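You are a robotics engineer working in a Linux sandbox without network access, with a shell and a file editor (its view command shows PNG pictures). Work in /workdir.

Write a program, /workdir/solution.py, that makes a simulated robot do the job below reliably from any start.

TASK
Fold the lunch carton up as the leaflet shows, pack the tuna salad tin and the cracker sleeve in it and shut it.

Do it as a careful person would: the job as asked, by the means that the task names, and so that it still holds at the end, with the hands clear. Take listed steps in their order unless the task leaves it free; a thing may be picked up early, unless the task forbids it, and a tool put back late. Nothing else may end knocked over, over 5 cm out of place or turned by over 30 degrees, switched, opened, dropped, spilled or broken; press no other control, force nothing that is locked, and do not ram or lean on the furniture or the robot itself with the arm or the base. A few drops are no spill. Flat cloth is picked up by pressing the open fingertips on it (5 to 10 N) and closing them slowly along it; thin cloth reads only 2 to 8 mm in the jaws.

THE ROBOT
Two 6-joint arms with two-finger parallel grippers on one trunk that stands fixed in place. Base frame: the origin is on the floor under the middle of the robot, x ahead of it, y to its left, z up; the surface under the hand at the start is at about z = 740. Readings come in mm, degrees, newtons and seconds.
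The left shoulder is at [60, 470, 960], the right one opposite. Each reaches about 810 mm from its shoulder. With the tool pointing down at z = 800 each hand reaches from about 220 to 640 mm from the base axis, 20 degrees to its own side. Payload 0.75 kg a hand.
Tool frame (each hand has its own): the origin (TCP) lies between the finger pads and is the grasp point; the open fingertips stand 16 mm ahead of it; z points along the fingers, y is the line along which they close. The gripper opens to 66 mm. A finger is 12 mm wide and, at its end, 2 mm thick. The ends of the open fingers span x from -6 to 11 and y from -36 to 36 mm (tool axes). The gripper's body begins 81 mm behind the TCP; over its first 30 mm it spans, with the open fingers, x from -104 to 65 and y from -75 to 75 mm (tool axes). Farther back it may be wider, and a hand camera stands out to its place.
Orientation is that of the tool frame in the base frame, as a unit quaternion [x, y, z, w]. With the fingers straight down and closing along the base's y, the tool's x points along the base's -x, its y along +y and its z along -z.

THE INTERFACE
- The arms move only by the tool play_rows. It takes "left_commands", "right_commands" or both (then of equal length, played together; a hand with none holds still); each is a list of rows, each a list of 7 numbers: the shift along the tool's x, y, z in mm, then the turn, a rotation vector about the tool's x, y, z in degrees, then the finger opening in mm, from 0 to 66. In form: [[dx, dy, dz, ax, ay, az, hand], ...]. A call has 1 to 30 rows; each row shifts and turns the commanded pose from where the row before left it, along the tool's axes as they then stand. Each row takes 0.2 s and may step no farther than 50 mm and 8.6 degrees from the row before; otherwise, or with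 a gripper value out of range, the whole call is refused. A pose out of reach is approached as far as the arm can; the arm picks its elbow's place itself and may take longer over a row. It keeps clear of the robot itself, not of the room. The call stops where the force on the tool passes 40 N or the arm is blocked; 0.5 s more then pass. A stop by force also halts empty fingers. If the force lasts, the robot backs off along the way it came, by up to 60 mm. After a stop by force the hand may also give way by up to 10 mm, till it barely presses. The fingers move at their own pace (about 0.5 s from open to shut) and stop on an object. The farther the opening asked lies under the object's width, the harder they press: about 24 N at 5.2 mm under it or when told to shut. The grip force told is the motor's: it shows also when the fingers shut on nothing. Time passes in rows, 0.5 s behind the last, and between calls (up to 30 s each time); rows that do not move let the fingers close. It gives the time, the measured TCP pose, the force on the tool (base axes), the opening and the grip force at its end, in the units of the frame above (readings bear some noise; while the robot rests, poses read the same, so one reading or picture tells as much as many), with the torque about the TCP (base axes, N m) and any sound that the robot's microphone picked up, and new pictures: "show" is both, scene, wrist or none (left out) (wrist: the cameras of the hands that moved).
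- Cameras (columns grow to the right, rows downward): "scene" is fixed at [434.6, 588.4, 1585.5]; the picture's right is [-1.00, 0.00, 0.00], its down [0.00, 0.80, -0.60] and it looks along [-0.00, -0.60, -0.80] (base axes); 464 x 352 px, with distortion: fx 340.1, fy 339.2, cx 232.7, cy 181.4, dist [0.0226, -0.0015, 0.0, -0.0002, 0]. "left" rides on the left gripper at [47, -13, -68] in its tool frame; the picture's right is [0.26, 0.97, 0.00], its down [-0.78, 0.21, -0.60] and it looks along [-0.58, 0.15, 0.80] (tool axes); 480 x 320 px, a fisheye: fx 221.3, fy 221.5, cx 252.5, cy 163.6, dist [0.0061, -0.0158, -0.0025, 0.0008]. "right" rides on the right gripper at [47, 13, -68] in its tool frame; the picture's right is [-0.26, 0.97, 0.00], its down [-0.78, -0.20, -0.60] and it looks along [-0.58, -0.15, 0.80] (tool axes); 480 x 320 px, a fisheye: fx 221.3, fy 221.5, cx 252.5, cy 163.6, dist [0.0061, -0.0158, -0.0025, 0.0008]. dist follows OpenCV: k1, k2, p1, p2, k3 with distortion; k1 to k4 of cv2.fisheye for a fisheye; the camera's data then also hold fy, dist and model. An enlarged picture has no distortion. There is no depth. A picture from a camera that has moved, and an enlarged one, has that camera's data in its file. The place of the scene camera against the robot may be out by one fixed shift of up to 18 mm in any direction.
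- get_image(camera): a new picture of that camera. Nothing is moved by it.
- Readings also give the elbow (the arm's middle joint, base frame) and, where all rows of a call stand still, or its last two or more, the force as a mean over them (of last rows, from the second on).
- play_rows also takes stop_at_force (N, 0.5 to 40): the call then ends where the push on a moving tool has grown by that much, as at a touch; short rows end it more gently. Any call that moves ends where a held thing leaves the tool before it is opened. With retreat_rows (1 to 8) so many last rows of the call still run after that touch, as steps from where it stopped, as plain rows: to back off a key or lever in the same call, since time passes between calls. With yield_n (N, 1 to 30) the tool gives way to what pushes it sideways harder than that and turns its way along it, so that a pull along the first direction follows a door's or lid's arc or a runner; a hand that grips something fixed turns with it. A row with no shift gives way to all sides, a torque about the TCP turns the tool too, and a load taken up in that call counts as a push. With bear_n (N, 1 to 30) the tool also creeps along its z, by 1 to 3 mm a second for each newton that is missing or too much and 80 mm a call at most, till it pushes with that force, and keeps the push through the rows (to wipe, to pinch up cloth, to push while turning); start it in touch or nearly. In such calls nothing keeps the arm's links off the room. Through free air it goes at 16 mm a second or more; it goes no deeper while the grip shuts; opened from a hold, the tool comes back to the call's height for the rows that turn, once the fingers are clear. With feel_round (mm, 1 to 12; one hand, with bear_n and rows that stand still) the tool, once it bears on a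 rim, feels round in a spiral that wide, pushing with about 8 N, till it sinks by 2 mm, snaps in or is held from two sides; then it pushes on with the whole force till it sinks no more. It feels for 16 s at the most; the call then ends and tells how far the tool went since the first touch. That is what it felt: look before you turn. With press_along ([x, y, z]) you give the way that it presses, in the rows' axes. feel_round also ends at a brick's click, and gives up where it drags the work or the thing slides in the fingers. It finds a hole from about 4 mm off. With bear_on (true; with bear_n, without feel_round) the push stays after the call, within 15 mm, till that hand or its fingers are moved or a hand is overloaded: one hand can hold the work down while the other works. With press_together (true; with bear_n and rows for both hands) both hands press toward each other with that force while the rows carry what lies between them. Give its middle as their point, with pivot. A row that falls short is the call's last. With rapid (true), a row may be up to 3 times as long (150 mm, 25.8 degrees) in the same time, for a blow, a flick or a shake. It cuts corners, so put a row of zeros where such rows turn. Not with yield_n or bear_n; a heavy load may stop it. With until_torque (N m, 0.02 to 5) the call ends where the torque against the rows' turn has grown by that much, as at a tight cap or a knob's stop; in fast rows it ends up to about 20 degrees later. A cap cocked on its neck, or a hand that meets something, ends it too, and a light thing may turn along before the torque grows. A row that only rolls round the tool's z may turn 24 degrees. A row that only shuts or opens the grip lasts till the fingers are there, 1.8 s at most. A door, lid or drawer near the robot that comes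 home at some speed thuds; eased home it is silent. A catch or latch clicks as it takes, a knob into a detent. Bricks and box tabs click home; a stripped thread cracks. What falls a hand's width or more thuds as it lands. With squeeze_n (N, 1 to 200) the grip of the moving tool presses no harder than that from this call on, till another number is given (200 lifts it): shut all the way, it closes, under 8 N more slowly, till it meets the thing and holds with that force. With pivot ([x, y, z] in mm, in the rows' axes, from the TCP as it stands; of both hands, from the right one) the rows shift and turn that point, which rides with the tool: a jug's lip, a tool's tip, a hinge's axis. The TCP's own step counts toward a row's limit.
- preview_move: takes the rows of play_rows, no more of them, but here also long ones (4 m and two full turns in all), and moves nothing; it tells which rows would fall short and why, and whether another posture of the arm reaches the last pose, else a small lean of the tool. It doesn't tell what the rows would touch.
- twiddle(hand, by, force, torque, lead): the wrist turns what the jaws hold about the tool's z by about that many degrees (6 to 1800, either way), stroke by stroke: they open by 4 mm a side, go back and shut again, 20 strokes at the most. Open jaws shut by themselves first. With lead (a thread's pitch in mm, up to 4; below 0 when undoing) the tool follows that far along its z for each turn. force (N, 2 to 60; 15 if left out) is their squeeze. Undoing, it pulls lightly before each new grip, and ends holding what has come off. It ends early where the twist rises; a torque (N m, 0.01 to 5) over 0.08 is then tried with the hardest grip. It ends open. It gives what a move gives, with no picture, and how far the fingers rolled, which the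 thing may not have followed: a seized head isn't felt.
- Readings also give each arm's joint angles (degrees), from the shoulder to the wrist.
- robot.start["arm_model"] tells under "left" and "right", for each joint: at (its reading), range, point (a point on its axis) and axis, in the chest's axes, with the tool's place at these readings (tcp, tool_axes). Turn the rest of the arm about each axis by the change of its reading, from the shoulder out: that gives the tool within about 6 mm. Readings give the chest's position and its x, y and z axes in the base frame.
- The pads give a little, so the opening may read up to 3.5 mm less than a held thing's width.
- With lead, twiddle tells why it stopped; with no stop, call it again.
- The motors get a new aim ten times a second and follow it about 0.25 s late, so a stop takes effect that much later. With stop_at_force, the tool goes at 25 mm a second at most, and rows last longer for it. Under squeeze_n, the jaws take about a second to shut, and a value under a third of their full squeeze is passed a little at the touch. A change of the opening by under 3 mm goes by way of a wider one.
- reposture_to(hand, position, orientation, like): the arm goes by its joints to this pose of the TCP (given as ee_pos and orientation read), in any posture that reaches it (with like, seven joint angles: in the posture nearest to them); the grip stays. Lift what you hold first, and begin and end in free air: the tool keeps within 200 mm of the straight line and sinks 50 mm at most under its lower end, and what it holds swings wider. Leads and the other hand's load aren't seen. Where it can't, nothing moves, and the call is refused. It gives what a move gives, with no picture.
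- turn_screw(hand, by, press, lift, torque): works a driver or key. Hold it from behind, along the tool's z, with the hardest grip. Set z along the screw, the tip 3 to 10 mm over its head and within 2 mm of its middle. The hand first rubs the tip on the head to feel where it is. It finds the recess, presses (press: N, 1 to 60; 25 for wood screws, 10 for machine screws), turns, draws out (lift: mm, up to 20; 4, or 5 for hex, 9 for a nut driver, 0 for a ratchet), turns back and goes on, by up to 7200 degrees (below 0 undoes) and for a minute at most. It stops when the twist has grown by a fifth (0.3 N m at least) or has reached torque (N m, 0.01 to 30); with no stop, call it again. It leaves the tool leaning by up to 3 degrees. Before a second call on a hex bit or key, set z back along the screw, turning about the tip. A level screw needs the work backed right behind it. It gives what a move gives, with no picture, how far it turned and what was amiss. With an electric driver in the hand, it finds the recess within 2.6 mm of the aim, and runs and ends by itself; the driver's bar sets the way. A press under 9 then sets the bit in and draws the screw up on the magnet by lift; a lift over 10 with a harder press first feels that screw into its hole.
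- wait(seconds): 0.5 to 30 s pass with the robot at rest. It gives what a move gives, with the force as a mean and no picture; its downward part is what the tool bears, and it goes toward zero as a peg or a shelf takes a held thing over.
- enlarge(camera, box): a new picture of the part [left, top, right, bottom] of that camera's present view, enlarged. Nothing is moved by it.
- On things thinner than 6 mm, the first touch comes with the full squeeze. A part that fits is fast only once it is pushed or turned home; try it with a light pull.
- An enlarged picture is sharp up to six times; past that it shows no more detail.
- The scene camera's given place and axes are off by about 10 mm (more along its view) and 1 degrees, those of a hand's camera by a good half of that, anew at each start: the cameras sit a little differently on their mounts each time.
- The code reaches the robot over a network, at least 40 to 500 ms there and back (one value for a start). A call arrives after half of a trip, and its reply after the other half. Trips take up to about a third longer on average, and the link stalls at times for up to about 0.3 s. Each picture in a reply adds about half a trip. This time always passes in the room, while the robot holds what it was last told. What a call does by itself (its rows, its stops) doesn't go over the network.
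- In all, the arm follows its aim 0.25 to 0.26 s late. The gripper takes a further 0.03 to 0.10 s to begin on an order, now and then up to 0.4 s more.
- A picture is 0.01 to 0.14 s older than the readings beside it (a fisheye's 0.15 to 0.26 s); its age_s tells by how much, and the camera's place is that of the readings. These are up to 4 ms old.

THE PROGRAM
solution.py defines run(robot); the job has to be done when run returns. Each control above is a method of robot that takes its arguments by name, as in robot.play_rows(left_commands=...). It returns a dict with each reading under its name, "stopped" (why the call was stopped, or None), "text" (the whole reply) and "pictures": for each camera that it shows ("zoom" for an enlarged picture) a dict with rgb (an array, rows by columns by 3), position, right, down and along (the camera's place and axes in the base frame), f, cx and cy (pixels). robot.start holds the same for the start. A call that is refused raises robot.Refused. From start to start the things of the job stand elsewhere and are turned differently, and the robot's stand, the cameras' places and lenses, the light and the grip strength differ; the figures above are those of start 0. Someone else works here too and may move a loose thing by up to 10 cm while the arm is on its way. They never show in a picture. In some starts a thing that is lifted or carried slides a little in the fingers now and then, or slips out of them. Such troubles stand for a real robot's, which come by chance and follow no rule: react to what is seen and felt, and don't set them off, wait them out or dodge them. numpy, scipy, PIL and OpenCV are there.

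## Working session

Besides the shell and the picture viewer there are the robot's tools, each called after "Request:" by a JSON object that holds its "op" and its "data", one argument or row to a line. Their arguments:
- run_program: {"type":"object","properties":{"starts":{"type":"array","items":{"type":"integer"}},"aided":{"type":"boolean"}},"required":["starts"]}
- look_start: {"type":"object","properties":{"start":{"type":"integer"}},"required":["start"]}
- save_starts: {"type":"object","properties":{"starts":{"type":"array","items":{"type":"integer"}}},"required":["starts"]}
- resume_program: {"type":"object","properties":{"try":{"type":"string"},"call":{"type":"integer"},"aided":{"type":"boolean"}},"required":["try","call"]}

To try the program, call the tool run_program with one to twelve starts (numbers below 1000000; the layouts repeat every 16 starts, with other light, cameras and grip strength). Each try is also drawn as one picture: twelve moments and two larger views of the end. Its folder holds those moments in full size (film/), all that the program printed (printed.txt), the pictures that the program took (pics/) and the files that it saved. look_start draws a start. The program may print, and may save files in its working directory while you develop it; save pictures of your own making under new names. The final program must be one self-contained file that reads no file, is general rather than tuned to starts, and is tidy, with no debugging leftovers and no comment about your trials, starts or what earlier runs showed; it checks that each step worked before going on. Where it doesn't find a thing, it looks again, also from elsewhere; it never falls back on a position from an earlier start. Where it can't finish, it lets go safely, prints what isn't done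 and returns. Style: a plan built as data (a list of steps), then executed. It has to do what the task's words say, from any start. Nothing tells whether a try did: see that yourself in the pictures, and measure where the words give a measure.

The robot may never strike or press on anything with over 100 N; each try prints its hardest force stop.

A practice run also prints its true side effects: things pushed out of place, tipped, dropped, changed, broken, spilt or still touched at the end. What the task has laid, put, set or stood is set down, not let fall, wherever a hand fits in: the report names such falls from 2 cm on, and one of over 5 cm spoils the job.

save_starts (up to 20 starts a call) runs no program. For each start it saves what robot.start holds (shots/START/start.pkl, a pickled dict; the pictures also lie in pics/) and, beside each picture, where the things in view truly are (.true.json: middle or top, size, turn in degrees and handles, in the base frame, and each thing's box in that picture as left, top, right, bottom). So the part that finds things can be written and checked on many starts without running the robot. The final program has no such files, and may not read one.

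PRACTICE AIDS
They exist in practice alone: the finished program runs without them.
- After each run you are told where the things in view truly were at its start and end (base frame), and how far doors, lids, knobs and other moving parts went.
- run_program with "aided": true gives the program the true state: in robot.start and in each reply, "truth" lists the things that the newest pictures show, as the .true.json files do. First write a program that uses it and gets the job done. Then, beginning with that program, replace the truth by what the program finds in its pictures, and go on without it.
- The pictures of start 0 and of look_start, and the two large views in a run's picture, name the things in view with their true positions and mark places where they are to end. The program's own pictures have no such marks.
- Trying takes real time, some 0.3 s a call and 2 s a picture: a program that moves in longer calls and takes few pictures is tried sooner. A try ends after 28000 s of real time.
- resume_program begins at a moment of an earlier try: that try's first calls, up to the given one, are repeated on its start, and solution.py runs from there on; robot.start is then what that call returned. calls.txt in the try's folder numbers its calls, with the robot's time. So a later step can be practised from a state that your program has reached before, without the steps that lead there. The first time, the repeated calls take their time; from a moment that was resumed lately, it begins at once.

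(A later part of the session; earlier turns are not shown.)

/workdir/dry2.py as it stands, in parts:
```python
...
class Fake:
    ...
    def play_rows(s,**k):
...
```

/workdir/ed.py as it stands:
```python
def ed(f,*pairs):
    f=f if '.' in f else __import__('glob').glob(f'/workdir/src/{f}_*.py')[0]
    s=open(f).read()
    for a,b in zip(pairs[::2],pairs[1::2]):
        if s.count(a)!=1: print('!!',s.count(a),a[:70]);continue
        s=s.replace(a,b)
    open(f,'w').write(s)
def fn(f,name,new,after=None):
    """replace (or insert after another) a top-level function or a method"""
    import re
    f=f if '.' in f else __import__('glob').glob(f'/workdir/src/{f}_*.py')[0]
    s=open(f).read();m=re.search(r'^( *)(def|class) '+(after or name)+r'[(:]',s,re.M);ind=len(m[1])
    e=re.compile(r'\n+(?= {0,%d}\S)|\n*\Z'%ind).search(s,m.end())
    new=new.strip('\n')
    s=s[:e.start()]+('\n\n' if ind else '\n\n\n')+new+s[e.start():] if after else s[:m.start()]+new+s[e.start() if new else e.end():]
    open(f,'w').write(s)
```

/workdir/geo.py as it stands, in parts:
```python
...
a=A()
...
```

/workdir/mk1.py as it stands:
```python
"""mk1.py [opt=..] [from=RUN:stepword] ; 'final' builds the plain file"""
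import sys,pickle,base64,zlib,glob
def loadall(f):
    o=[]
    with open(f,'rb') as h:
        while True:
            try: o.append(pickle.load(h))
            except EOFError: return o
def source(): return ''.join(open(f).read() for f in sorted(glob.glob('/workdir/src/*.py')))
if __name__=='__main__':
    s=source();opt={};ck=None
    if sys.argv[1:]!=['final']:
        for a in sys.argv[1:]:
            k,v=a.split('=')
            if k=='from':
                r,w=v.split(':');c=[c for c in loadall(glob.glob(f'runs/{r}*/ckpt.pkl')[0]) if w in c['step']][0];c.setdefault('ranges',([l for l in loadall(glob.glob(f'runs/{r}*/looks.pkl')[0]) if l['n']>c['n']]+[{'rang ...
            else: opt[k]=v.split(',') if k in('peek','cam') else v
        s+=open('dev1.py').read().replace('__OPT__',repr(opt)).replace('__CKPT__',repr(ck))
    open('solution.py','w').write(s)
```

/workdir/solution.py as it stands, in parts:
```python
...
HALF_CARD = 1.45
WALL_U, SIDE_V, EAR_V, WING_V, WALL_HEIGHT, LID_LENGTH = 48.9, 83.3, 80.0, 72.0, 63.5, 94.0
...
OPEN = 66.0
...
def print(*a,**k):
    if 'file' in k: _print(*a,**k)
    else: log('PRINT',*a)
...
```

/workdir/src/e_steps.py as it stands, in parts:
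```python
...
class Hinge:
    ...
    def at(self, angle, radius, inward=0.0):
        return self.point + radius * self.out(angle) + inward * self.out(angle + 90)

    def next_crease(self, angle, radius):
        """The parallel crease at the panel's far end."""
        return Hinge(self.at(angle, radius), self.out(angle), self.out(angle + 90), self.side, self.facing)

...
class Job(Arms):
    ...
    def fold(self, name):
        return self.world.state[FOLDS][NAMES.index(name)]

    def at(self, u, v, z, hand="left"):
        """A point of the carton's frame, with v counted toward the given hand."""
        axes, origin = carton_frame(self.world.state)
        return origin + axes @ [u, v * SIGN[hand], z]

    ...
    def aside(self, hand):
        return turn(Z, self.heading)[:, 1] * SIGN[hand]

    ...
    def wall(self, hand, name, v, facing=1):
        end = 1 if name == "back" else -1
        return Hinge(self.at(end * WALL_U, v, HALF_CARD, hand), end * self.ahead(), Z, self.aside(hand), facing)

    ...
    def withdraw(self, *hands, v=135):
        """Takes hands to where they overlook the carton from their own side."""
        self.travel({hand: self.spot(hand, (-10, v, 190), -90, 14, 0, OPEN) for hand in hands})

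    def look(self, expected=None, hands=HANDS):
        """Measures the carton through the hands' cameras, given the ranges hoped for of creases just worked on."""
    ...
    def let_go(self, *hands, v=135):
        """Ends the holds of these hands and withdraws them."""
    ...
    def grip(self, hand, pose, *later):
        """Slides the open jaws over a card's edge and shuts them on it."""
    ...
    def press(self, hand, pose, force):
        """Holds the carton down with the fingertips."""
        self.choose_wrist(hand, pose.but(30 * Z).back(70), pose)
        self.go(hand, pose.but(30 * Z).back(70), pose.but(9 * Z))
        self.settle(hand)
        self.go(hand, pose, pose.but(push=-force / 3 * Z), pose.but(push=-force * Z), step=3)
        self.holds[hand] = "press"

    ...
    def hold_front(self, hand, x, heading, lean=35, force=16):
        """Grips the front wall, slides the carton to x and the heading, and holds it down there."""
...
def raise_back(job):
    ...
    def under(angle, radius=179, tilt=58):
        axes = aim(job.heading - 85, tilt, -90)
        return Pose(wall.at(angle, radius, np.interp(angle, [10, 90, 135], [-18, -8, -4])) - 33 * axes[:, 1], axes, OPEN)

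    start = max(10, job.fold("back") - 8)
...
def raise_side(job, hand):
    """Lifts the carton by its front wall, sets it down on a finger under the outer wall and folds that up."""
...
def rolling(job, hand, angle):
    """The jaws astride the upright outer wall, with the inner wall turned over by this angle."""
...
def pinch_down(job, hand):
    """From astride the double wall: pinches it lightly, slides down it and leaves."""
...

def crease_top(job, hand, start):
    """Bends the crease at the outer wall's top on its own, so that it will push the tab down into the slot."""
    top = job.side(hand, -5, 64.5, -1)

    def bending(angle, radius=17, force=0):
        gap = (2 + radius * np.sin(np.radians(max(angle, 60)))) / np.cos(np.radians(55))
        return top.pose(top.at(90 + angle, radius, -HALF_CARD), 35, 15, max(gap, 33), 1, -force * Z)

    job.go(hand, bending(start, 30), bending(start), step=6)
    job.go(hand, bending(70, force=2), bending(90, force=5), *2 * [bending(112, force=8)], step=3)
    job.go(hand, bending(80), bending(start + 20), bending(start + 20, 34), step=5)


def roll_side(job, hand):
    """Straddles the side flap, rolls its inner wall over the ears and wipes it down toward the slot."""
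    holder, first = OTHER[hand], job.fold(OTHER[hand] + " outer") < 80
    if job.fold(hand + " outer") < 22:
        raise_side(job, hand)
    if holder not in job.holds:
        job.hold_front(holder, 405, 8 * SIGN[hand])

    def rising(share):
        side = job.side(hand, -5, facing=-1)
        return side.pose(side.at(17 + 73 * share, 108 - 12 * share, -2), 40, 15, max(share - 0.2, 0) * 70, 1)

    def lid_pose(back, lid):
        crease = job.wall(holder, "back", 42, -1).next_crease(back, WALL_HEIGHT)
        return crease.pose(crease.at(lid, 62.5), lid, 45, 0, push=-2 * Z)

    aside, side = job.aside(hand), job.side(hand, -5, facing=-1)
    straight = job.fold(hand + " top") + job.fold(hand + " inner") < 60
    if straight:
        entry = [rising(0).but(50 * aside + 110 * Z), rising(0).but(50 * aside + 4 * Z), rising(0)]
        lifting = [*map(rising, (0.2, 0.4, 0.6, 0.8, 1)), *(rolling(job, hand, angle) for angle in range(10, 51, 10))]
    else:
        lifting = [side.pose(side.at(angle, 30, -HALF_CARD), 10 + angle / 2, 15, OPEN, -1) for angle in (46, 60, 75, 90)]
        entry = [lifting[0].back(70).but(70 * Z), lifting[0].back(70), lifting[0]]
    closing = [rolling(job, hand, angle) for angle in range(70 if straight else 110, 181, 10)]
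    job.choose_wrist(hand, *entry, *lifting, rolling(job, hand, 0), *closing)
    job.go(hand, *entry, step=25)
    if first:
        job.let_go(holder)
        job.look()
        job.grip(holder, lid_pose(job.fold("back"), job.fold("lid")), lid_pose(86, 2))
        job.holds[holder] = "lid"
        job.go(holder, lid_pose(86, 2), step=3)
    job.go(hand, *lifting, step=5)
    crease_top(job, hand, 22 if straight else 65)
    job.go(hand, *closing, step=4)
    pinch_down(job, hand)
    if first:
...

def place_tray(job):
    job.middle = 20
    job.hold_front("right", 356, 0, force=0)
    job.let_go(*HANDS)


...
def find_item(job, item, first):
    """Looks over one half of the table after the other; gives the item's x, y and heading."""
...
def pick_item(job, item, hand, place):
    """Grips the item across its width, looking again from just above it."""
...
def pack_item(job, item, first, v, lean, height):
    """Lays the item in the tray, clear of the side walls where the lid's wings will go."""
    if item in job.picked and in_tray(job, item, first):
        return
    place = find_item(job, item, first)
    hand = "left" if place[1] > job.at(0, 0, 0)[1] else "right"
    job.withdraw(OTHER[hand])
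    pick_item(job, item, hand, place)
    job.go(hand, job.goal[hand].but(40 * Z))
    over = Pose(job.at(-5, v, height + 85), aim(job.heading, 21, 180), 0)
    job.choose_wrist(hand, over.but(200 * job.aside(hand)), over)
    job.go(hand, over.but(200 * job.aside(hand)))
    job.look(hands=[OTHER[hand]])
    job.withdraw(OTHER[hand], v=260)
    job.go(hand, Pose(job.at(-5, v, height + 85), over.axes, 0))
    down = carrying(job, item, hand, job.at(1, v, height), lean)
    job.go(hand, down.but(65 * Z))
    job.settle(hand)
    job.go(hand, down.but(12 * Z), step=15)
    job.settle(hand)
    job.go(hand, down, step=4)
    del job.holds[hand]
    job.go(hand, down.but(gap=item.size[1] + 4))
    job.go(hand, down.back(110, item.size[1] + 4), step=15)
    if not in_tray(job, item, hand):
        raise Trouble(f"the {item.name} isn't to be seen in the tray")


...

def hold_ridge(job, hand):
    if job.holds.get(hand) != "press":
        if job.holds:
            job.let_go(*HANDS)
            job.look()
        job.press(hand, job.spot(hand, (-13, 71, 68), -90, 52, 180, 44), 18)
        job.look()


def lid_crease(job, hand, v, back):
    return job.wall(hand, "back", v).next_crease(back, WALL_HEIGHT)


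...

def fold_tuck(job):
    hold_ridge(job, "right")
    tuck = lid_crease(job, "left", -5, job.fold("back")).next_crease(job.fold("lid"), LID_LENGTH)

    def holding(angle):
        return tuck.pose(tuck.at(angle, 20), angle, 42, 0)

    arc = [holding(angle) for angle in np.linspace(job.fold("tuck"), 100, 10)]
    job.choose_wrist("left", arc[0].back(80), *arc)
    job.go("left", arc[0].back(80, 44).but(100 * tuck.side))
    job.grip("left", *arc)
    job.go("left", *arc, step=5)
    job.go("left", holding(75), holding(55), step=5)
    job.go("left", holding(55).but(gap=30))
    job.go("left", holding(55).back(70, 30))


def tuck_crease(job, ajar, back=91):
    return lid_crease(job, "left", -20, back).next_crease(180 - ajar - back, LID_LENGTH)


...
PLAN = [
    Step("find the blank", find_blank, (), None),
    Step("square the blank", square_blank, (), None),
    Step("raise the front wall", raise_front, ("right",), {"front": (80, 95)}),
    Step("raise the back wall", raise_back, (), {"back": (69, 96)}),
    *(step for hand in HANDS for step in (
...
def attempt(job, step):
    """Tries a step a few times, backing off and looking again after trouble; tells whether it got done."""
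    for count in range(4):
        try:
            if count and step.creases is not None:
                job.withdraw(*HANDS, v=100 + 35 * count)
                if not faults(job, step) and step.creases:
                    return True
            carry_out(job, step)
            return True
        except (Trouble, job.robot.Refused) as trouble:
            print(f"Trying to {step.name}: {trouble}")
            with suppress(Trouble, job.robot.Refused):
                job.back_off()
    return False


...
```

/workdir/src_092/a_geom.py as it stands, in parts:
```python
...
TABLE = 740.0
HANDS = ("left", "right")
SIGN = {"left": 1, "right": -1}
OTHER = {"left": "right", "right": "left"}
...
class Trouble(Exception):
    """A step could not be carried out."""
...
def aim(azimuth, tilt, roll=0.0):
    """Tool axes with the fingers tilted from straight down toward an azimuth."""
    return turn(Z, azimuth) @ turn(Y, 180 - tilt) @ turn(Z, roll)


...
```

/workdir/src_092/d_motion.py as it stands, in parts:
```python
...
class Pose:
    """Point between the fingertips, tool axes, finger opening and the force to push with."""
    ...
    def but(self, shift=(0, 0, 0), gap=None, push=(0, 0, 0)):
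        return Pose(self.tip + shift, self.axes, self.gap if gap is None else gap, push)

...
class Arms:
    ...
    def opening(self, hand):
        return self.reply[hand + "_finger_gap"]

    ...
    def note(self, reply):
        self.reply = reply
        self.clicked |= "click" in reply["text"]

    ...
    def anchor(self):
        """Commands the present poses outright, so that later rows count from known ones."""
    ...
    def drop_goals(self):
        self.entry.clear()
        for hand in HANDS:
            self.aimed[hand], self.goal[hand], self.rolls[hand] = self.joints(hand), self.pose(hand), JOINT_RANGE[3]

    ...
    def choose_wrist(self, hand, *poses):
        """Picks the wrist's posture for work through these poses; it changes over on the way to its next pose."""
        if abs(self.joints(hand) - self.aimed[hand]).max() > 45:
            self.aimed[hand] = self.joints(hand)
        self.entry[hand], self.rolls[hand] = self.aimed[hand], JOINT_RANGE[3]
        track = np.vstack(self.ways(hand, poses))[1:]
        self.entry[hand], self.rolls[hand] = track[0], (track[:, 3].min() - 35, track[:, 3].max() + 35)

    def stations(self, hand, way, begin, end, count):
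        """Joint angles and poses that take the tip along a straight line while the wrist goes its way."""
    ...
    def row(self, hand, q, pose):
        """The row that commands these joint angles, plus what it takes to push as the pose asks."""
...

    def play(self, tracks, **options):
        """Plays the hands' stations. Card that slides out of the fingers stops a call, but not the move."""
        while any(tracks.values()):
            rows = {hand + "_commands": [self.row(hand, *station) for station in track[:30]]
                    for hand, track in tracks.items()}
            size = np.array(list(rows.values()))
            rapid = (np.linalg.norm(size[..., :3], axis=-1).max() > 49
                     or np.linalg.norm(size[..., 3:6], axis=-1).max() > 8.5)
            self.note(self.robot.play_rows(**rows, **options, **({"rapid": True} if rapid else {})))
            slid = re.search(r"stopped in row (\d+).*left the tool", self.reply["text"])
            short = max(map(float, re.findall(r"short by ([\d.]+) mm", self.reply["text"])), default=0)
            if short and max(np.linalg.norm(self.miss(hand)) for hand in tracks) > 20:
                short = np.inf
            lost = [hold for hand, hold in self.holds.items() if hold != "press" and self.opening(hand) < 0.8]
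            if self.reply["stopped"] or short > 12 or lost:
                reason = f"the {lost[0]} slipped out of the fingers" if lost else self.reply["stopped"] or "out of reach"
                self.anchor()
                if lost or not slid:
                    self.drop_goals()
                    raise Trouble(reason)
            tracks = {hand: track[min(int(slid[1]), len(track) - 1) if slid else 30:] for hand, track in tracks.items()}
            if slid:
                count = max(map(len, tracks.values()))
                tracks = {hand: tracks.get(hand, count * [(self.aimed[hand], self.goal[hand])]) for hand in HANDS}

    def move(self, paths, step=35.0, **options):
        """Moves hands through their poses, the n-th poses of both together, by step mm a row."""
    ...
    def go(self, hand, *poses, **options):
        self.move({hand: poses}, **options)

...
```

```bash
cd /workdir && grep -h "TEXT" runs/09[234]*/log.txt | sed -E 's/TEXT [0-9]+//; s/row [0-9]+/row/g; s/[0-9.]+ mm.*//; s/(left|right) hand//' | cut -c1-110 | sort | uniq -c | sort -rn | head -20; cat dry1.py
```

```text
     30     pinch_down:5 ['heard: click']
     19     roll_side:35 ['stopped in row (): the held thing left the tool; the comma']
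     15     roll_side:35 ['stopped in row (): the held thing left the tool; the comm']
     10     press:5 ['heard: click']
      4     pinch_down:3 ['stopped in row (): the held thing left the tool; the comma']
      3     pick_item:9 [" OOR: row (row: the arm would meet the robot's body; short by 
      1     roll_side:26 [" OOR: row (row: the arm can't take that pose from this posture; short by 
      1     pinch_down:3 ['stopped in row (): the held thing left the tool; the comman']
      1     pick_item:8 [" OOR: row (row: the arm would meet the robot's body; short by 
      1     pack_item:8 ['stopped in row (): the held thing left the tool; the comma']
      1     pack_item:23 [" OOR: row (row: the arm would meet the robot's body; short by 
      1     pack_item:14 ['heard: thud', 'stopped in row (): the held thing left the tool; the comm']
      1     grip:3 [" OOR: row (row: the arm can't take that pose from this posture; short by 
      1     fold_front_ear:14 ['stopped in row (): the held thing left the tool; the comma']
      1     fold_front_ear:14 ['stopped in row (): the held thing left the tool; the comm']
      1     back_off:12 [" OOR: row (row: the arm would meet the robot's body; short by 
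"""dry1.py x,y,yaw,middle"""
import sys,mk1
exec(compile(mk1.source(),'sol','exec'))
np.set_printoptions(precision=0,suppress=True,linewidth=200)
G={};exec(open('geo.py').read().replace("src/d_motion.py","d_motion_old.py"),G);worst={};c0=eval(sys.argv[1])
def where():
    f=sys._getframe(2)
    while f.f_code.co_name in ('play','move','mv','go','settle','braced','play_rows','audit','set'): f=f.f_back
    return f'{STEP} {f.f_code.co_name}:{f.f_lineno-f.f_code.co_firstlineno}'
def audit(s,hs):
    if 'w' in sys.argv: return
    PP={}
    for h in HANDS:
        t,R=forward(h,job.aimed[h] if h in job.holds else s.q[h])[:2];PP[h]=G['parts'](h,Pose(t+R@FINGERTIP,R,s.g[h]))
    o=[('table',h,n,P[:,2].min()-740,22) for h in hs for n,P in PP[h].items() if n[0] not in 'tf']
    o+=[('stand',h,n,np.linalg.norm(np.maximum(abs(P)-[150,200,890],0),axis=1).min(),50) for h in hs for n,P in PP[h].items()]
    L,R=[np.vstack(list(PP[h].values()))[::7] for h in HANDS]
    o+=[('hands','','',G['cKDTree'](R).query(L,distance_upper_bound=30)[0].min(),20)]
    R,S=panel_frames(job.world.state[FOLDS],*carton_frame(job.world.state));w=where()
    for h in hs:
        for n,P in PP[h].items():
            if n[0] in 'tf' and not FAST[0]: continue
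            for j in range(len(NAMES)):
                L=(P[::3]-S[j])@R[j];o.append(('card',h,n[0].replace('t','f')+'/'+NAMES[j],np.hypot(G['DIST'][j][blank_cells(L)],np.maximum(abs(L[:,2]-1.45)-1.45,0)).min(),5))
    for *k,v,lim in o:
        k=(w,*k)
        if v<min(lim,worst.get(k,99)): worst[k]=v
class Fake:
    class Refused(Exception): pass
    def __init__(s):
        s.q={h:np.array([-52.5*SIGN[h],19.9,77.7,0,83.6,-52*SIGN[h]]) for h in HANDS};s.c={h:forward(h,s.q[h]-sag(h,s.q[h]))[:2] for h in HANDS};s.g={h:66 for h in HANDS};s.t=0;s.start=s.r()
    def r(s):
        d=dict(time=round(s.t),text='click' if 'pinch_down' in where() and 'latch' in STEP else '',stopped=None,pictures={})
        for h in HANDS:
            q=s.q[h].copy();t,R=forward(h,q)[:2];q[[0,3,5]]*=-SIGN[h]
            d.update({h+'_ee_pos':t,h+'_orientation':Rotation.from_matrix(R).as_quat(),h+'_finger_gap':max(s.g[h],50 if 'pack' in STEP else 2.4),h+'_contact_force':[0,0,0],h+'_joint angles':np.insert(q,2,0)})
        return d
    def set(s,h):
        q,a=inverse(h,*s.c[h]);q=q[np.argmin(a**2+(q[:,3]-s.q[h][3])**2/300)]
        if abs(q-s.q[h]).max()>25: print('JUMP',where(),h,q,s.q[h])
        s.q[h]=q+sag(h,q)
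    def reposture_to(s,**k): return s.r()
    def wait(s,seconds): s.t+=seconds;return s.r()
    def play_rows(s,**k):
        hs=[h for h in HANDS if h+'_commands' in k];s.t+=.8
        for rs in zip(*[k[h+'_commands'] for h in hs]):
            for h,r in zip(hs,rs):
                t,R=s.c[h];s.c[h]=t+R@r[:3],R@turn(r[3:6],1);s.g[h]=r[6];s.set(h)
            s.t+=.2
            if not any(job.goal[h].push.any() for h in hs): audit(s,hs)
        for h in hs: s.q[h]=job.aimed[h]
        audit(s,hs);return s.r()
_m=Arms.move;FAST=[0]
def mv(s,paths,step=35,**k):
    FAST[0]=step>=25
    for h,ps in paths.items():
        if np.linalg.norm(ps[-1].tip-s.goal[h].tip)<5 or h in s.holds or s.goal[h].push.any(): FAST[0]=0
    FREE[:]=s.entry
    return _m(s,paths,step,**k)
FREE=[];_p=Arms.play
def play(s,tracks,**k):
    for h,t in tracks.items():
        Q=np.array([s.aimed[h]]+[q for q,p in t]);e=max(np.linalg.norm(rotvec(forward(h,q)[1].T@p.axes)) for q,p in (t[-1:] if h in FREE else t))
        m=np.minimum(Q[1:]-JOINT_RANGE[:,0],JOINT_RANGE[:,1]-Q[1:]).min(0)-[0,0,12,5,0,5]
        W=np.array([forward(h,q)[2][3] for q in Q[1:]]);d=np.hypot(W[:,0]-150,np.maximum(W[:,2]-890,0)).min()
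        if d<80 or Q[1:,2].max()>155: print('BODY',where(),h[0],round(d),round(Q[1:,2].max()))
        if e>4 or np.ptp(Q[:,3])>(140 if h in FREE else 60) or m.min()<7: print('WRIST',where(),h[0],'err %.0f'%e,'j%d:%.0f'%(m.argmin(),m.min()),' '.join('%.0f/%.0f/%.0f'%tuple(q[3:]) for q in Q[[0,len(Q)//2,-1]]))
    return _p(s,tracks,**k)
Arms.play=play
Arms.move=mv
REST={'front':88,'back':85,'front ear':95,'back ear':69,'wing':95,'tuck':49}
def look(s,ex=None,hands=0):
    for n,a in (ex or {}).items():
        a=np.mean(a)
        k=n.replace('left ','').replace('right ','');s.world.state[FOLDS][NAMES.index(n)]=REST.get(k,90 if a>70 else a) if a>35 and 'shut' not in STEP else a
        if k=='inner':
            for e in('front','back'): s.world.state[FOLDS][NAMES.index(n.replace('inner',e+' ear'))]=90
Job.look=look;Job.view=lambda s,h:namedtuple('V','camera')(h)
def sv(s): s.travel({hand: Pose((330, 480 * SIGN[hand], 900), aim(0, 0), OPEN) for hand in HANDS});return Job.view(s,'scene')
Job.scene_view=sv;World.calibrate=lambda s,v:v
def loc(s,*a): x=s.state.copy();x[PLACE]=c0[:3];return x,0,1
World.locate=loc
def sight_item(job,item,hand,height,middle,reach): return np.array([*middle[:2],0]) if height>741 else np.array([433,max(342,c0[3]*2+300) if c0[3]>0 else 250,-69] if item.blue else [360,c0[3]-280,-81.])
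fit_box=lambda *a:(a[-1],1);camera_of=lambda *a:0
STEP='';f=Fake();job=Job(f);job.world.state[PLACE]=c0[:3]
for i,step in enumerate(PLAN):
    STEP=f'{i}'+''.join(w*(w in step.name) for w in('pack','latch','shut'))
    try: carry_out(job,step)
    except Trouble as e: print('TROUBLE',step.name,e);job.back_off();look(job,step.creases)
print('ok',f.t)
o={}
for k,v in worst.items(): o.setdefault(k[0],[]).append(f'{k[1]} {k[2][:1]} {k[3]} {v:.0f}')
for k,v in o.items(): print('CLOSE',k,'|',', '.join(v).replace('card ',''))
```

```bash
cd /workdir && python3 - <<'E'
from ed import *
fn('d','play','''
    def play(self, tracks, **options):
        """Plays the hands' stations. Card that slides out of the fingers stops a call, but not the move."""
        while any(tracks.values()):
            rows = {hand + "_commands": [self.row(hand, *station) for station in track[:30]]
                    for hand, track in tracks.items()}
            size = np.array(list(rows.values()))
            rapid = (np.linalg.norm(size[..., :3], axis=-1).max() > 49
                     or np.linalg.norm(size[..., 3:6], axis=-1).max() > 8.5)
            self.note(self.robot.play_rows(**rows, **options, **({"rapid": True} if rapid else {})))
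            slid = re.search(r"stopped in row (\\d+).*left the tool", self.reply["text"])
            stopped = self.reply["stopped"] or ("short by" in self.reply["text"] and "a pose was out of reach")
            lost = [hold for hand, hold in self.holds.items() if hold != "press" and self.opening(hand) < 0.8]
            if stopped or lost:
                self.anchor()
                if lost or not slid:
                    self.drop_goals()
                    raise Trouble(f"the {lost[0]} slipped out of the fingers" if lost else stopped)
            tracks = {hand: track[min(int(slid[1]), len(track) - 1) if slid else 30:] for hand, track in tracks.items()}
            if slid:
                count = max(map(len, tracks.values()))
                tracks = {hand: tracks.get(hand, count * [(self.aimed[hand], self.goal[hand])]) for hand in HANDS}
''')
fn('e','x','''
def draw_out(job, item, hand, place):
    """Slides the item away from the robot's body, with the fingertips on its top, to make room for the gripper."""
    pose = Pose([*place[:2], TABLE + item.size[2] + 2], aim(-135 * SIGN[hand], 30), 0)
    job.press(hand, pose, 6)
    job.go(hand, pose.but((330 - place[0]) * X, push=-6 * Z), step=6)
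    job.let_go(hand, v=260)
''',after='in_tray')
ed('e','''    job.withdraw(OTHER[hand])
    pick_item(job, item, hand, place)
    job.go(hand, job.goal[hand].but(40 * Z))
    over = Pose(job.at(-5, v, height + 85), aim(job.heading, 21, 180), 0)
    job.choose_wrist(hand, over.but(200 * job.aside(hand)), over)
    job.go(hand, over.but(200 * job.aside(hand)))
    job.look(hands=[OTHER[hand]])
    job.withdraw(OTHER[hand], v=260)
    job.go(hand, Pose(job.at(-5, v, height + 85), over.axes, 0))
''','''    job.withdraw(OTHER[hand])
    if place[0] < 285:
        draw_out(job, item, hand, place)
        place = find_item(job, item, hand)
    pick_item(job, item, hand, place)
    job.go(hand, job.goal[hand].but(30 * Z))
    job.look(hands=[OTHER[hand]])
    job.withdraw(OTHER[hand], v=260)
    over = Pose(job.at(-5, v, height + 85), aim(job.heading, 21, 180), 0)
    job.go(hand, job.goal[hand].but(50 * Z))
    job.choose_wrist(hand, over.but(200 * job.aside(hand)), over)
    job.go(hand, over.but(200 * job.aside(hand)), over)
''','for count in range(4):','for count in range(5):','v=100 + 35 * count','v=110 + 25 * count')
E
python3 mk1.py from=094_start21:cracker until=wing
```

```text
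resume 094_start21 478 pack the cracker sleeve
```

Request:
{"op": "resume_program", "data": {
  "try": "094_start21",
  "call": 478,
  "aided": true
}}

```text
start 21: the program ran to its end; ended at 1124 s after 76 calls; force stops 0; side effects: none; picture: runs/095_start21/film.png
truly, at the start (base frame, mm): lunch carton middle [361.0, -26.0, 741.0], turned -74.0 degrees; tuna salad tin middle [408.0, 353.0, 749.0], turned -119.0 degrees; lunch carton inside top [364.0, -25.0, 743.0], turned -74.0 degrees; cracker sleeve middle [294.0, -309.0, 749.0], turned -97.0 degrees; lunch carton right wall top middle [403.0, -170.0, 741.0], turned to -0.0 degrees (shut 90.0, open 0.0); lunch carton right outer wall middle [393.0, -136.0, 741.0], turned to -0.0 degrees (shut 90.0, open 0.0); lunch carton right inner wall middle [412.0, -202.0, 741.0], turned to -0.0 degrees (shut 90.0, open 0.0); lunch carton right front ear middle [313.0, -145.0, 741.0], turned to -0.0 degrees (shut 90.0, open 0.0); lunch carton left inner wall middle [309.0, 151.0, 741.0], turned to -0.0 degrees (shut 90.0, open 0.0); lunch carton left back ear middle [408.0, 94.0, 741.0], turned to 0.0 degrees (shut 90.0, open 0.0); lunch carton right back ear middle [465.0, -101.0, 741.0], turned to 0.0 degrees (shut 90.0, open 0.0); lunch carton left lid wing middle [487.0, 110.0, 741.0], turned to 0.0 degrees (shut 90.0, open 0.0); lunch carton left wall top middle [318.0, 118.0, 741.0], turned to -0.0 degrees (shut 90.0, open 0.0); lunch carton left outer wall middle [328.0, 85.0, 741.0], turned to -0.0 degrees (shut 90.0, open 0.0); lunch carton front wall middle [284.0, -48.0, 741.0], turned to 0.0 degrees (shut 90.0, open 0.0); lunch carton back wall middle [438.0, -3.0, 741.0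], turned to -0.0 degrees (shut 90.0, open 0.0)
truly, at the end (base frame, mm): lunch carton middle [351.0, 20.0, 741.0], turned -90.0 degrees; tuna salad tin middle [352.0, -10.0, 752.0], turned 1.0 degrees; lunch carton inside top [355.0, 20.0, 743.0], turned -90.0 degrees; cracker sleeve middle [352.0, 42.0, 752.0], turned 179.0 degrees; lunch carton left lid wing middle [412.0, 115.0, 851.0], turned to 0.1 degrees (shut 90.0, open 0.0); lunch carton right lid wing middle [411.0, -75.0, 851.0], turned to 0.1 degrees (shut 90.0, open 0.0); lunch carton left wall top middle [351.0, 100.0, 804.0], turned to 91.3 degrees (shut 90.0, open 0.0); lunch carton right wall top middle [350.0, -60.0, 804.0], turned to 91.7 degrees (shut 90.0, open 0.0); lunch carton tuck flap middle [419.0, 20.0, 926.0], turned to 0.2 degrees (shut 90.0, open 0.0); lunch carton lid middle [411.0, 20.0, 851.0], turned to 0.1 degrees (shut 90.0, open 0.0); lunch carton left outer wall middle [351.0, 104.0, 773.0], turned to 89.5 degrees (shut 90.0, open 0.0); lunch carton right outer wall middle [350.0, -64.0, 773.0], turned to 89.5 degrees (shut 90.0, open 0.0); lunch carton left inner wall middle [351.0, 96.0, 774.0], turned to 88.0 degrees (shut 90.0, open 0.0); lunch carton left front ear middle [322.0, 100.0, 772.0], turned to 89.4 degrees (shut 90.0, open 0.0); lunch carton right inner wall middle [350.0, -56.0, 774.0], turned to 87.6 degrees (shut 90.0, open 0.0); lunch carton right front ear middle [322.0, -60.0, 772.0], turned to 89.4 degrees (shut 90.0, open 0.0)
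truly, parts that move: lunch carton right wall top turns from 90 (shut) to 0 (open) degrees: -0 at the start, -0 to 96.8 on the way, 91.7 at the end; lunch carton right outer wall turns from 90 (shut) to 0 (open) degrees: -0 at the start, -0.3 to 90.5 on the way, 89.5 at the end; lunch carton right inner wall turns from 90 (shut) to 0 (open) degrees: -0 at the start, -0.1 to 113.3 on the way, 87.6 at the end; lunch carton right front ear turns from 90 (shut) to 0 (open) degrees: -0 at the start, -28.2 to 172 on the way, 89.4 at the end; lunch carton left inner wall turns from 90 (shut) to 0 (open) degrees: -0 at the start, -0 to 112.3 on the way, 88 at the end; lunch carton left back ear turns from 90 (shut) to 0 (open) degrees: 0 at the start, -12.5 to 138.7 on the way, 89.4 at the end; lunch carton right back ear turns from 90 (shut) to 0 (open) degrees: 0 at the start, -12.5 to 141.6 on the way, 89.4 at the end; lunch carton left lid wing turns from 90 (shut) to 0 (open) degrees: 0 at the start, 0 to 0.2 on the way, 0.1 at the end
```

```bash
cd /workdir && cut -c1-140 runs/095*/log.txt; grep -E "draw_out|press|pack_item" runs/095*/moves.txt | cut -c1-110
```

```text
STEP pack the cracker sleeve 478 0
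  ITEM 481 crac [ 297.1 -309.7   83.2] [ 296.2 -307.8   83.   749.     0. ]
  ITEM 485 crac None [ 251.  -230.9   82.   749.     0. ]
PRINT Trying to pack the cracker sleeve: the cracker sleeve wasn't where it had been seen
  LOOK 497 [352.3  19.8   0.2] err [-0.   0.2  0. ] ag 0.70 tilt 0 F=89(nan) B=84(nan) 
  ITEM 500 crac [ 251.2 -232.1   81.8] [ 251.  -230.9   82.   749.     0. ]
  ITEM 513 crac [ 327.6 -231.5   82.2] [ 327.  -229.7   82.   749.     0. ]
  ITEM 516 crac [ 327.7 -230.2   81.3] [ 327.  -229.7   82.   749.     0. ]
  LOOK 528 [352.2  19.9   0. ] err [-0.1  0.3 -0.1] ag 0.66 tilt 0 F=88(nan) B=83(nan) 
  ITEM 549 crac [353.7  34.4   1.4] [353.3  43.4  -1.  752.    0. ]
  LOOK 554 [351.7  21.2  -0.2] err [-0.3 -0.2 -0.1] ag 0.70 tilt 0 F=89(nan) B=84(nan) 
STEP fold the right lid wing 554 1123.2
503 press:3 r at [-102.7 -252.7   28.9] miss [-0.8 -1.2 -0.1] F [1.3 1.4 2.7] g 0.0 
507 press:5 r at [-102.5 -252.    20.6] miss [-0.7 -0.5  0.6] F [-1.2  0.  14.1] g 0.0 
508 draw_out:4 r at [ -26.8 -249.7   21.2] miss [-3.7  2.2  1.2] F [-7.6 -1.1 11.2] g 0.0 
526 pack_item:11 r at [ -22.7 -236.2   40.1] miss [ 0.5 -0.1  1.1] F [-0.1  0.8 -5.1] g 46.8 
530 pack_item:15 r at [ -21.9 -235.9   90.6] miss [0.7 0.3 1.6] F [ 0.3  0.7 -4.9] g 46.8 
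532 pack_item:17 r at [ -5.9  24.8 112.6] miss [-0.9 -1.2  2.6] F [ -4.7 -10.6  -1.1] g 46.8 
535 pack_item:19 r at [16.6 23.6 93.5] miss [ 2.5 -2.4  3.5] F [ -4.6 -11.   -0.2] g 46.8 
539 pack_item:21 r at [15.1 25.3 41.1] miss [ 1.  -0.7  4.1] F [0.8 1.6 2.2] g 46.8 
543 pack_item:23 r at [14.3 25.1 28. ] miss [ 0.3 -0.9  3.1] F [1.2 1.  2.1] g 46.8 
544 pack_item:25 r at [13.1 22.7 24.5] miss [-0.9 -3.3 -0.5] F [-2.8 -7.3  1.6] g 51.8 
545 pack_item:26 r at [-26.4  25.6 125.8] miss [-1.  -0.4 -1.9] F [-0.1  0.8 -4.7] g 51.8 
```

```bash
cd /workdir && python3 - <<'E'
from ed import *
ed('a','import re\n','''"""Folds the lunch carton as its leaflet shows, packs the tin and the cracker sleeve in it and shuts it.

A jointed model of the carton is fitted to the hand cameras' pictures. On the flat blank this calibrates the arms;
later it tells where the carton lies and how far each crease is folded. PLAN lists the steps and their checks.
"""

import re
''')
fn('e','crease_top','''
def crease_top(job, hand):
    """Bends the crease at the outer wall's top on its own, so that it will push the tab down into the slot."""
    top = job.side(hand, -5, 64.5, -1)

    def bending(angle, radius=17, force=0):
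        gap = (2 + radius * np.sin(np.radians(max(angle, 60)))) / np.cos(np.radians(55))
        return top.pose(top.at(90 + angle, radius, -HALF_CARD), 35, 15, max(gap, 33), 1, -force * Z)

    job.go(hand, bending(22, 30), bending(22), step=6)
    job.go(hand, bending(70, force=2), bending(90, force=5), *2 * [bending(112, force=8)], step=3)
    job.go(hand, bending(80), bending(42), bending(42, 34), step=5)
''')
fn('e','x','''
def hold_lid(job, hand):
    """Changes the hand's hold to the lid and keeps the back wall upright, so that its ear lies low."""
    def holding(back, lid):
        crease = lid_crease(job, hand, 42, back, -1)
        return crease.pose(crease.at(lid, 62.5), lid, 45, 0, push=-2 * Z)

    job.let_go(hand)
    job.look()
    job.grip(hand, holding(job.fold("back"), job.fold("lid")), holding(86, 2))
    job.holds[hand] = "lid"
    job.go(hand, holding(86, 2), step=3)
''',after='crease_top')
fn('e','roll_side','''
def roll_side(job, hand):
    """Straddles the side flap, rolls its inner wall over the ears and wipes it down toward the slot."""
    holder = OTHER[hand]
    if job.fold(hand + " top") + job.fold(hand + " inner") > 75:
        raise Trouble("the inner wall has sprung out again, too bent to be rolled anew")
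    if job.fold(hand + " outer") < 22:
        raise_side(job, hand)
    if holder not in job.holds:
        job.hold_front(holder, 405, 8 * SIGN[hand])

    def rising(share):
        side = job.side(hand, -5, facing=-1)
        return side.pose(side.at(17 + 73 * share, 108 - 12 * share, -2), 40, 15, max(share - 0.2, 0) * 70, 1)

    aside = job.aside(hand)
    entry = [rising(0).but(50 * aside + 110 * Z), rising(0).but(50 * aside + 4 * Z), rising(0)]
    lifting = [*map(rising, (0.2, 0.4, 0.6, 0.8, 1)), *(rolling(job, hand, angle) for angle in range(10, 51, 10))]
    closing = [rolling(job, hand, angle) for angle in range(70, 181, 10)]
    job.choose_wrist(hand, *entry, *lifting, rolling(job, hand, 0), *closing)
    job.go(hand, *entry, step=25)
    if job.fold(holder + " outer") < 80:
        hold_lid(job, holder)
    job.go(hand, *lifting, step=5)
    crease_top(job, hand)
    job.go(hand, *closing, step=4)
    pinch_down(job, hand)
    if job.holds[holder] == "lid":
        job.let_go(*HANDS)
''')
fn('e','lid_crease','')
s=open('src/e_steps.py').read()
s=s.replace('lid_crease(job, ','job.lid(')
open('src/e_steps.py','w').write(s)
fn('e','x','''
    def lid(self, hand, v, back, facing=1):
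        return self.wall(hand, "back", v, facing).next_crease(back, WALL_HEIGHT)
''',after='wall')
ed('e','''        return Pose(wall.at(angle, radius, np.interp(angle, [10, 90, 135], [-18, -8, -4])) - 33 * axes[:, 1], axes, OPEN)
''','''        lower_pad = wall.at(angle, radius, np.interp(angle, [10, 90, 135], [-18, -8, -4]))
        return Pose(lower_pad - OPEN / 2 * axes[:, 1], axes, OPEN)
''','''def place_tray(job):
''','''def place_tray(job):
    """Slides the finished tray to where both hands can reach into it and round its lid."""
''','''def hold_ridge(job, hand):
''','''def hold_ridge(job, hand):
    """Holds the tray down by the top of a side wall."""
''','''def fold_tuck(job):
''','''def fold_tuck(job):
    """Grips the tuck flap and bends it over."""
''','''def tuck_crease(job, ajar, back=91):
''','''def tuck_crease(job, ajar, back=91):
    """The crease between lid and tuck flap with the lid so many degrees ajar."""
''')
E
python3 mk1.py final; awk 'length>120{print FILENAME": "FNR": "length}' solution.py; python3 -m pyflakes solution.py 2>&1 | head -3; python3 - <<'E'
import re,ast,collections
s=open('/workdir/solution.py').read();t=ast.parse(s)
names=collections.Counter(re.findall(r'[A-Za-z_]\w*',s))
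for n in ast.walk(t):
    for k in ([n.name] if isinstance(n,(ast.FunctionDef,ast.ClassDef)) else [n.id] if isinstance(n,ast.Name) and isinstance(n.ctx,ast.Store) else []):
        if names[k]<2: print('unused',k)
    if isinstance(n,ast.FunctionDef):
        used={m.id for m in ast.walk(n) if isinstance(m,ast.Name) and isinstance(m.ctx,ast.Load)}
        for k in [a.arg for a in n.args.args]+[m.id for m in ast.walk(n) if isinstance(m,ast.Name) and isinstance(m.ctx,ast.Store)]:
            if k not in used and k not in('_','self'): print('unused local',n.name,k)
print(re.findall(r'\n{4,}.*',s))
E
python3 dry1.py 360,-26,16,10 w | tail -5 | cut -c1-150; grep -n -B3 -A3 "^def fold_wing" solution.py
```

```text
python3.13: No module named pyflakes
unused run
[]
WRIST 11 raise_side:17 l err 2 j3:31 -140/53/85 -101/15/39 -46/12/-17
WRIST 11 raise_side:18 l err 2 j3:31 -46/12/-17 -97/14/35 -139/49/83
WRIST 17 fold_wing:8 r err 3 j1:28 -120/-46/-96 -72/4/-101 -43/71/-77
WRIST 18 fold_wing:8 l err 2 j1:35 -61/48/-78 -106/-4/-82 -135/-66/-106
ok 868.6000000000332
1396-        job.look()
1397-
1398-
1399:def fold_wing(job, hand):
1400-    """Turns the wing in by its edge, then pinches it flat against the lid."""
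1401-    hold_ridge(job, OTHER[hand])
1402-    wing = job.lid(hand, WING_V, job.fold("back")).side_crease(job.fold("lid"), 52)
```

```bash
cd /workdir && cp -r src src_096 && cp solution.py solution_096.py
```

```text
(no output)
```

Request:
{"op": "run_program", "data": {
  "starts": [100,101,102,103,104,105,106,107,108,109]
}}

```text
start 100: the program ran to its end; ended at 746 s after 412 calls; force stops 0; side effects: none; picture: runs/096_start100/film.png
truly, at the start (base frame, mm): lunch carton middle [354.0, -33.0, 741.0], turned -53.0 degrees; tuna salad tin middle [357.0, 306.0, 749.0], turned -102.0 degrees; lunch carton inside top [357.0, -31.0, 743.0], turned -53.0 degrees; cracker sleeve middle [389.0, -297.0, 749.0], turned -64.0 degrees; lunch carton right front ear middle [352.0, -162.0, 741.0], turned to -0.0 degrees (shut 90.0, open 0.0); lunch carton right wall top middle [444.0, -153.0, 741.0], turned to -0.0 degrees (shut 90.0, open 0.0); lunch carton right outer wall middle [423.0, -125.0, 741.0], turned to -0.0 degrees (shut 90.0, open 0.0); lunch carton right inner wall middle [465.0, -180.0, 741.0], turned to -0.0 degrees (shut 90.0, open 0.0); lunch carton left lid wing middle [424.0, 138.0, 741.0], turned to 0.0 degrees (shut 90.0, open 0.0); lunch carton left back ear middle [356.0, 95.0, 741.0], turned to 0.0 degrees (shut 90.0, open 0.0); lunch carton front wall middle [290.0, -82.0, 741.0], turned to 0.0 degrees (shut 90.0, open 0.0); lunch carton left wall top middle [264.0, 86.0, 741.0], turned to -0.0 degrees (shut 90.0, open 0.0); lunch carton left inner wall middle [244.0, 113.0, 741.0], turned to -0.0 degrees (shut 90.0, open 0.0); lunch carton right back ear middle [478.0, -67.0, 741.0], turned to 0.0 degrees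 (shut 90.0, open 0.0); lunch carton left outer wall middle [285.0, 58.0, 741.0], turned to -0.0 degrees (shut 90.0, open 0.0); lunch carton lid middle [482.0, 63.0, 741.0], turned to -0.0 degrees (shut 90.0, open 0.0)
truly, at the end (base frame, mm): lunch carton middle [354.0, -33.0, 741.0], turned -53.0 degrees; tuna salad tin middle [357.0, 306.0, 749.0], turned -102.0 degrees; lunch carton inside top [357.0, -31.0, 743.0], turned -53.0 degrees; cracker sleeve middle [389.0, -297.0, 749.0], turned -64.0 degrees; lunch carton left front ear middle [230.0, 0.0, 741.0], turned to -0.0 degrees (shut 90.0, open 0.0); lunch carton left outer wall middle [285.0, 58.0, 741.0], turned to -0.0 degrees (shut 90.0, open 0.0); lunch carton front wall middle [290.0, -82.0, 741.0], turned to 0.0 degrees (shut 90.0, open 0.0); lunch carton left wall top middle [264.0, 86.0, 741.0], turned to -0.0 degrees (shut 90.0, open 0.0); lunch carton left inner wall middle [244.0, 113.0, 741.0], turned to -0.0 degrees (shut 90.0, open 0.0); lunch carton left back ear middle [356.0, 95.0, 741.0], turned to 0.0 degrees (shut 90.0, open 0.0); lunch carton right front ear middle [352.0, -162.0, 741.0], turned to -0.0 degrees (shut 90.0, open 0.0); lunch carton back wall middle [419.0, 15.0, 741.0], turned to -0.0 degrees (shut 90.0, open 0.0); lunch carton right outer wall middle [423.0, -125.0, 741.0], turned to -0.0 degrees (shut 90.0, open 0.0); lunch carton left lid wing middle [424.0, 138.0, 741.0], turned to 0.0 degrees (shut 90.0, open 0.0); lunch carton right wall top middle [444.0, -153.0, 741.0], turned to -0.0 degrees (shut 90.0, open 0.0); lunch carton right inner wall middle [465.0, -180.0, 741.0], turned to -0.0 degrees (shut 90.0, open 0.0)
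truly, parts that move: lunch carton right front ear turns from 90 (shut) to 0 (open) degrees: -0 at the start, -0 to -0 on the way, -0 at the end; lunch carton right wall top turns from 90 (shut) to 0 (open) degrees: -0 at the start, -0 to -0 on the way, -0 at the end; lunch carton right outer wall turns from 90 (shut) to 0 (open) degrees: -0 at the start, -0 to -0 on the way, -0 at the end; lunch carton right inner wall turns from 90 (shut) to 0 (open) degrees: -0 at the start, -0 to -0 on the way, -0 at the end; lunch carton left lid wing turns from 90 (shut) to 0 (open) degrees: 0 at the start, 0 to 0 on the way, 0 at the end; lunch carton left back ear turns from 90 (shut) to 0 (open) degrees: 0 at the start, 0 to 0 on the way, 0 at the end; lunch carton front wall turns from 90 (shut) to 0 (open) degrees: 0 at the start, 0 to 0 on the way, 0 at the end; lunch carton left wall top turns from 90 (shut) to 0 (open) degrees: -0 at the start, -0 to -0 on the way, -0 at the end
Trying to find the blank: the pictures of the flat blank don't agree
Trying to find the blank: the pictures of the flat blank don't agree
Trying to find the blank: the pictures of the flat blank don't agree
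Trying to find the blank: the pictures of the flat blank don't agree
Trying to find the blank: the pictures of the flat blank don't agree
Not done: find the blank; square the blank; raise the front wall; raise the back wall; fold the left front ear in; fold the left back ear in; fold the right front ear in; fold the right back ear in; raise the right side wall; roll the right inner wall in; latch the right tab; raise the left side wall; roll the left inner wall in; latch the left tab; place the tray; pack the tuna salad tin; pack the cracker sleeve; fold the right lid wing; fold the left lid wing; fold the tuck flap; shut the lid

start 101: the program ran to its end; ended at 1550 s after 760 calls; force stops 0; side effects: none; picture: runs/096_start101/film.png
truly, at the start (base frame, mm): lunch carton middle [360.0, -26.0, 741.0], turned -74.0 degrees; tuna salad tin middle [408.0, 353.0, 749.0], turned -119.0 degrees; lunch carton inside top [364.0, -25.0, 743.0], turned -74.0 degrees; cracker sleeve middle [294.0, -309.0, 749.0], turned -97.0 degrees; lunch carton right wall top middle [402.0, -170.0, 741.0], turned to -0.0 degrees (shut 90.0, open 0.0); lunch carton right inner wall middle [412.0, -202.0, 741.0], turned to -0.0 degrees (shut 90.0, open 0.0); lunch carton right outer wall middle [393.0, -136.0, 741.0], turned to -0.0 degrees (shut 90.0, open 0.0); lunch carton right front ear middle [313.0, -145.0, 741.0], turned to -0.0 degrees (shut 90.0, open 0.0); lunch carton right back ear middle [465.0, -101.0, 741.0], turned to 0.0 degrees (shut 90.0, open 0.0); lunch carton front wall middle [284.0, -48.0, 741.0], turned to 0.0 degrees (shut 90.0, open 0.0); lunch carton left wall top middle [319.0, 118.0, 741.0], turned to -0.0 degrees (shut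 90.0, open 0.0); lunch carton left inner wall middle [309.0, 151.0, 741.0], turned to -0.0 degrees (shut 90.0, open 0.0); lunch carton left outer wall middle [328.0, 85.0, 741.0], turned to -0.0 degrees (shut 90.0, open 0.0); lunch carton back wall middle [438.0, -3.0, 741.0], turned to -0.0 degrees (shut 90.0, open 0.0); lunch carton left back ear middle [408.0, 94.0, 741.0], turned to 0.0 degrees (shut 90.0, open 0.0); lunch carton right lid wing middle [540.0, -72.0, 741.0], turned to 0.0 degrees (shut 90.0, open 0.0)
truly, at the end (base frame, mm): lunch carton middle [347.0, 16.0, 741.0], turned -91.0 degrees; tuna salad tin middle [347.0, -12.0, 752.0], turned -1.0 degrees; cracker sleeve middle [348.0, 39.0, 752.0], turned 179.0 degrees; lunch carton right wall top middle [345.0, -64.0, 804.0], turned to 94.8 degrees (shut 90.0, open 0.0); lunch carton left wall top middle [349.0, 96.0, 804.0], turned to 94.1 degrees (shut 90.0, open 0.0); lunch carton right lid wing middle [347.0, -54.0, 779.0], turned to 93.6 degrees (shut 90.0, open 0.0); lunch carton right outer wall middle [345.0, -67.0, 773.0], turned to 89.6 degrees (shut 90.0, open 0.0); lunch carton left lid wing middle [350.0, 87.0, 779.0], turned to 93.1 degrees (shut 90.0, open 0.0); lunch carton left outer wall middle [349.0, 100.0, 773.0], turned to 89.6 degrees (shut 90.0, open 0.0); lunch carton right inner wall middle [345.0, -60.0, 773.0], turned to 84.5 degrees (shut 90.0, open 0.0); lunch carton right front ear middle [316.0, -63.0, 772.0], turned to 89.4 degrees (shut 90.0, open 0.0); lunch carton left inner wall middle [348.0, 93.0, 773.0], turned to 85.3 degrees (shut 90.0, open 0.0); lunch carton right back ear middle [372.0, -64.0, 771.0], turned to 89.4 degrees (shut 90.0, open 0.0);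 lunch carton left back ear middle [375.0, 96.0, 771.0], turned to 89.4 degrees (shut 90.0, open 0.0); lunch carton lid middle [347.0, 16.0, 802.0], turned to 91.6 degrees (shut 90.0, open 0.0); lunch carton tuck flap middle [300.0, 17.0, 772.0], turned to 88.0 degrees (shut 90.0, open 0.0)
truly, parts that move: lunch carton right wall top turns from 90 (shut) to 0 (open) degrees: -0 at the start, -2.4 to 96.5 on the way, 94.8 at the end; lunch carton right inner wall turns from 90 (shut) to 0 (open) degrees: -0 at the start, -2 to 112 on the way, 84.5 at the end; lunch carton right outer wall turns from 90 (shut) to 0 (open) degrees: -0 at the start, -0.2 to 90.5 on the way, 89.6 at the end; lunch carton right front ear turns from 90 (shut) to 0 (open) degrees: -0 at the start, -28.1 to 172 on the way, 89.4 at the end; lunch carton right back ear turns from 90 (shut) to 0 (open) degrees: 0 at the start, -11.4 to 139.6 on the way, 89.4 at the end; lunch carton front wall turns from 90 (shut) to 0 (open) degrees: 0 at the start, 0 to 147.1 on the way, 87.9 at the end; lunch carton left wall top turns from 90 (shut) to 0 (open) degrees: -0 at the start, -0.2 to 94.5 on the way, 94.1 at the end; lunch carton left inner wall turns from 90 (shut) to 0 (open) degrees: -0 at the start, -0.3 to 111.2 on the way, 85.3 at the end
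Trying to raise the back wall: the back crease stands at 0 degrees
Trying to raise the back wall: the back crease stands at 0 degrees
Trying to raise the back wall: the back crease stands at -0 degrees
The carton is folded, packed and shut.

start 102: the program ran to its end; ended at 1059 s after 597 calls; force stops 0; side effects: none; picture: runs/096_start102/film.png
truly, at the start (base frame, mm): lunch carton middle [334.0, 72.0, 741.0], turned -71.0 degrees; tuna salad tin middle [368.0, 303.0, 749.0], turned -104.0 degrees; lunch carton inside top [338.0, 73.0, 743.0], turned -71.0 degrees; cracker sleeve middle [385.0, -302.0, 749.0], turned -97.0 degrees; lunch carton left back ear middle [375.0, 194.0, 741.0], turned to 0.0 degrees (shut 90.0, open 0.0); lunch carton left outer wall middle [296.0, 180.0, 741.0], turned to -0.0 degrees (shut 90.0, open 0.0); lunch carton left wall top middle [284.0, 213.0, 741.0], turned to -0.0 degrees (shut 90.0, open 0.0); lunch carton left lid wing middle [452.0, 214.0, 741.0], turned to 0.0 degrees (shut 90.0, open 0.0); lunch carton left inner wall middle [273.0, 245.0, 741.0], turned to -0.0 degrees (shut 90.0, open 0.0); lunch carton back wall middle [410.0, 99.0, 741.0], turned to -0.0 degrees (shut 90.0, open 0.0); lunch carton lid middle [484.0, 125.0, 741.0], turned to -0.0 degrees (shut 90.0, open 0.0); lunch carton left front ear middle [226.0, 141.0, 741.0], turned to -0.0 degrees (shut 90.0, open 0.0); lunch carton front wall middle [258.0, 45.0, 741.0], turned to 0.0 degrees (shut 90.0, open 0.0); lunch carton right front ear middle [293.0, -50.0, 741.0], turned to -0.0 degrees (shut 90.0, open 0.0); lunch carton tuck flap middle [555.0, 150.0, 741.0], turned to -0.0 degrees (shut 90.0, open 0.0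); lunch carton right back ear middle [442.0, 3.0, 741.0], turned to 0.0 degrees (shut 90.0, open 0.0)
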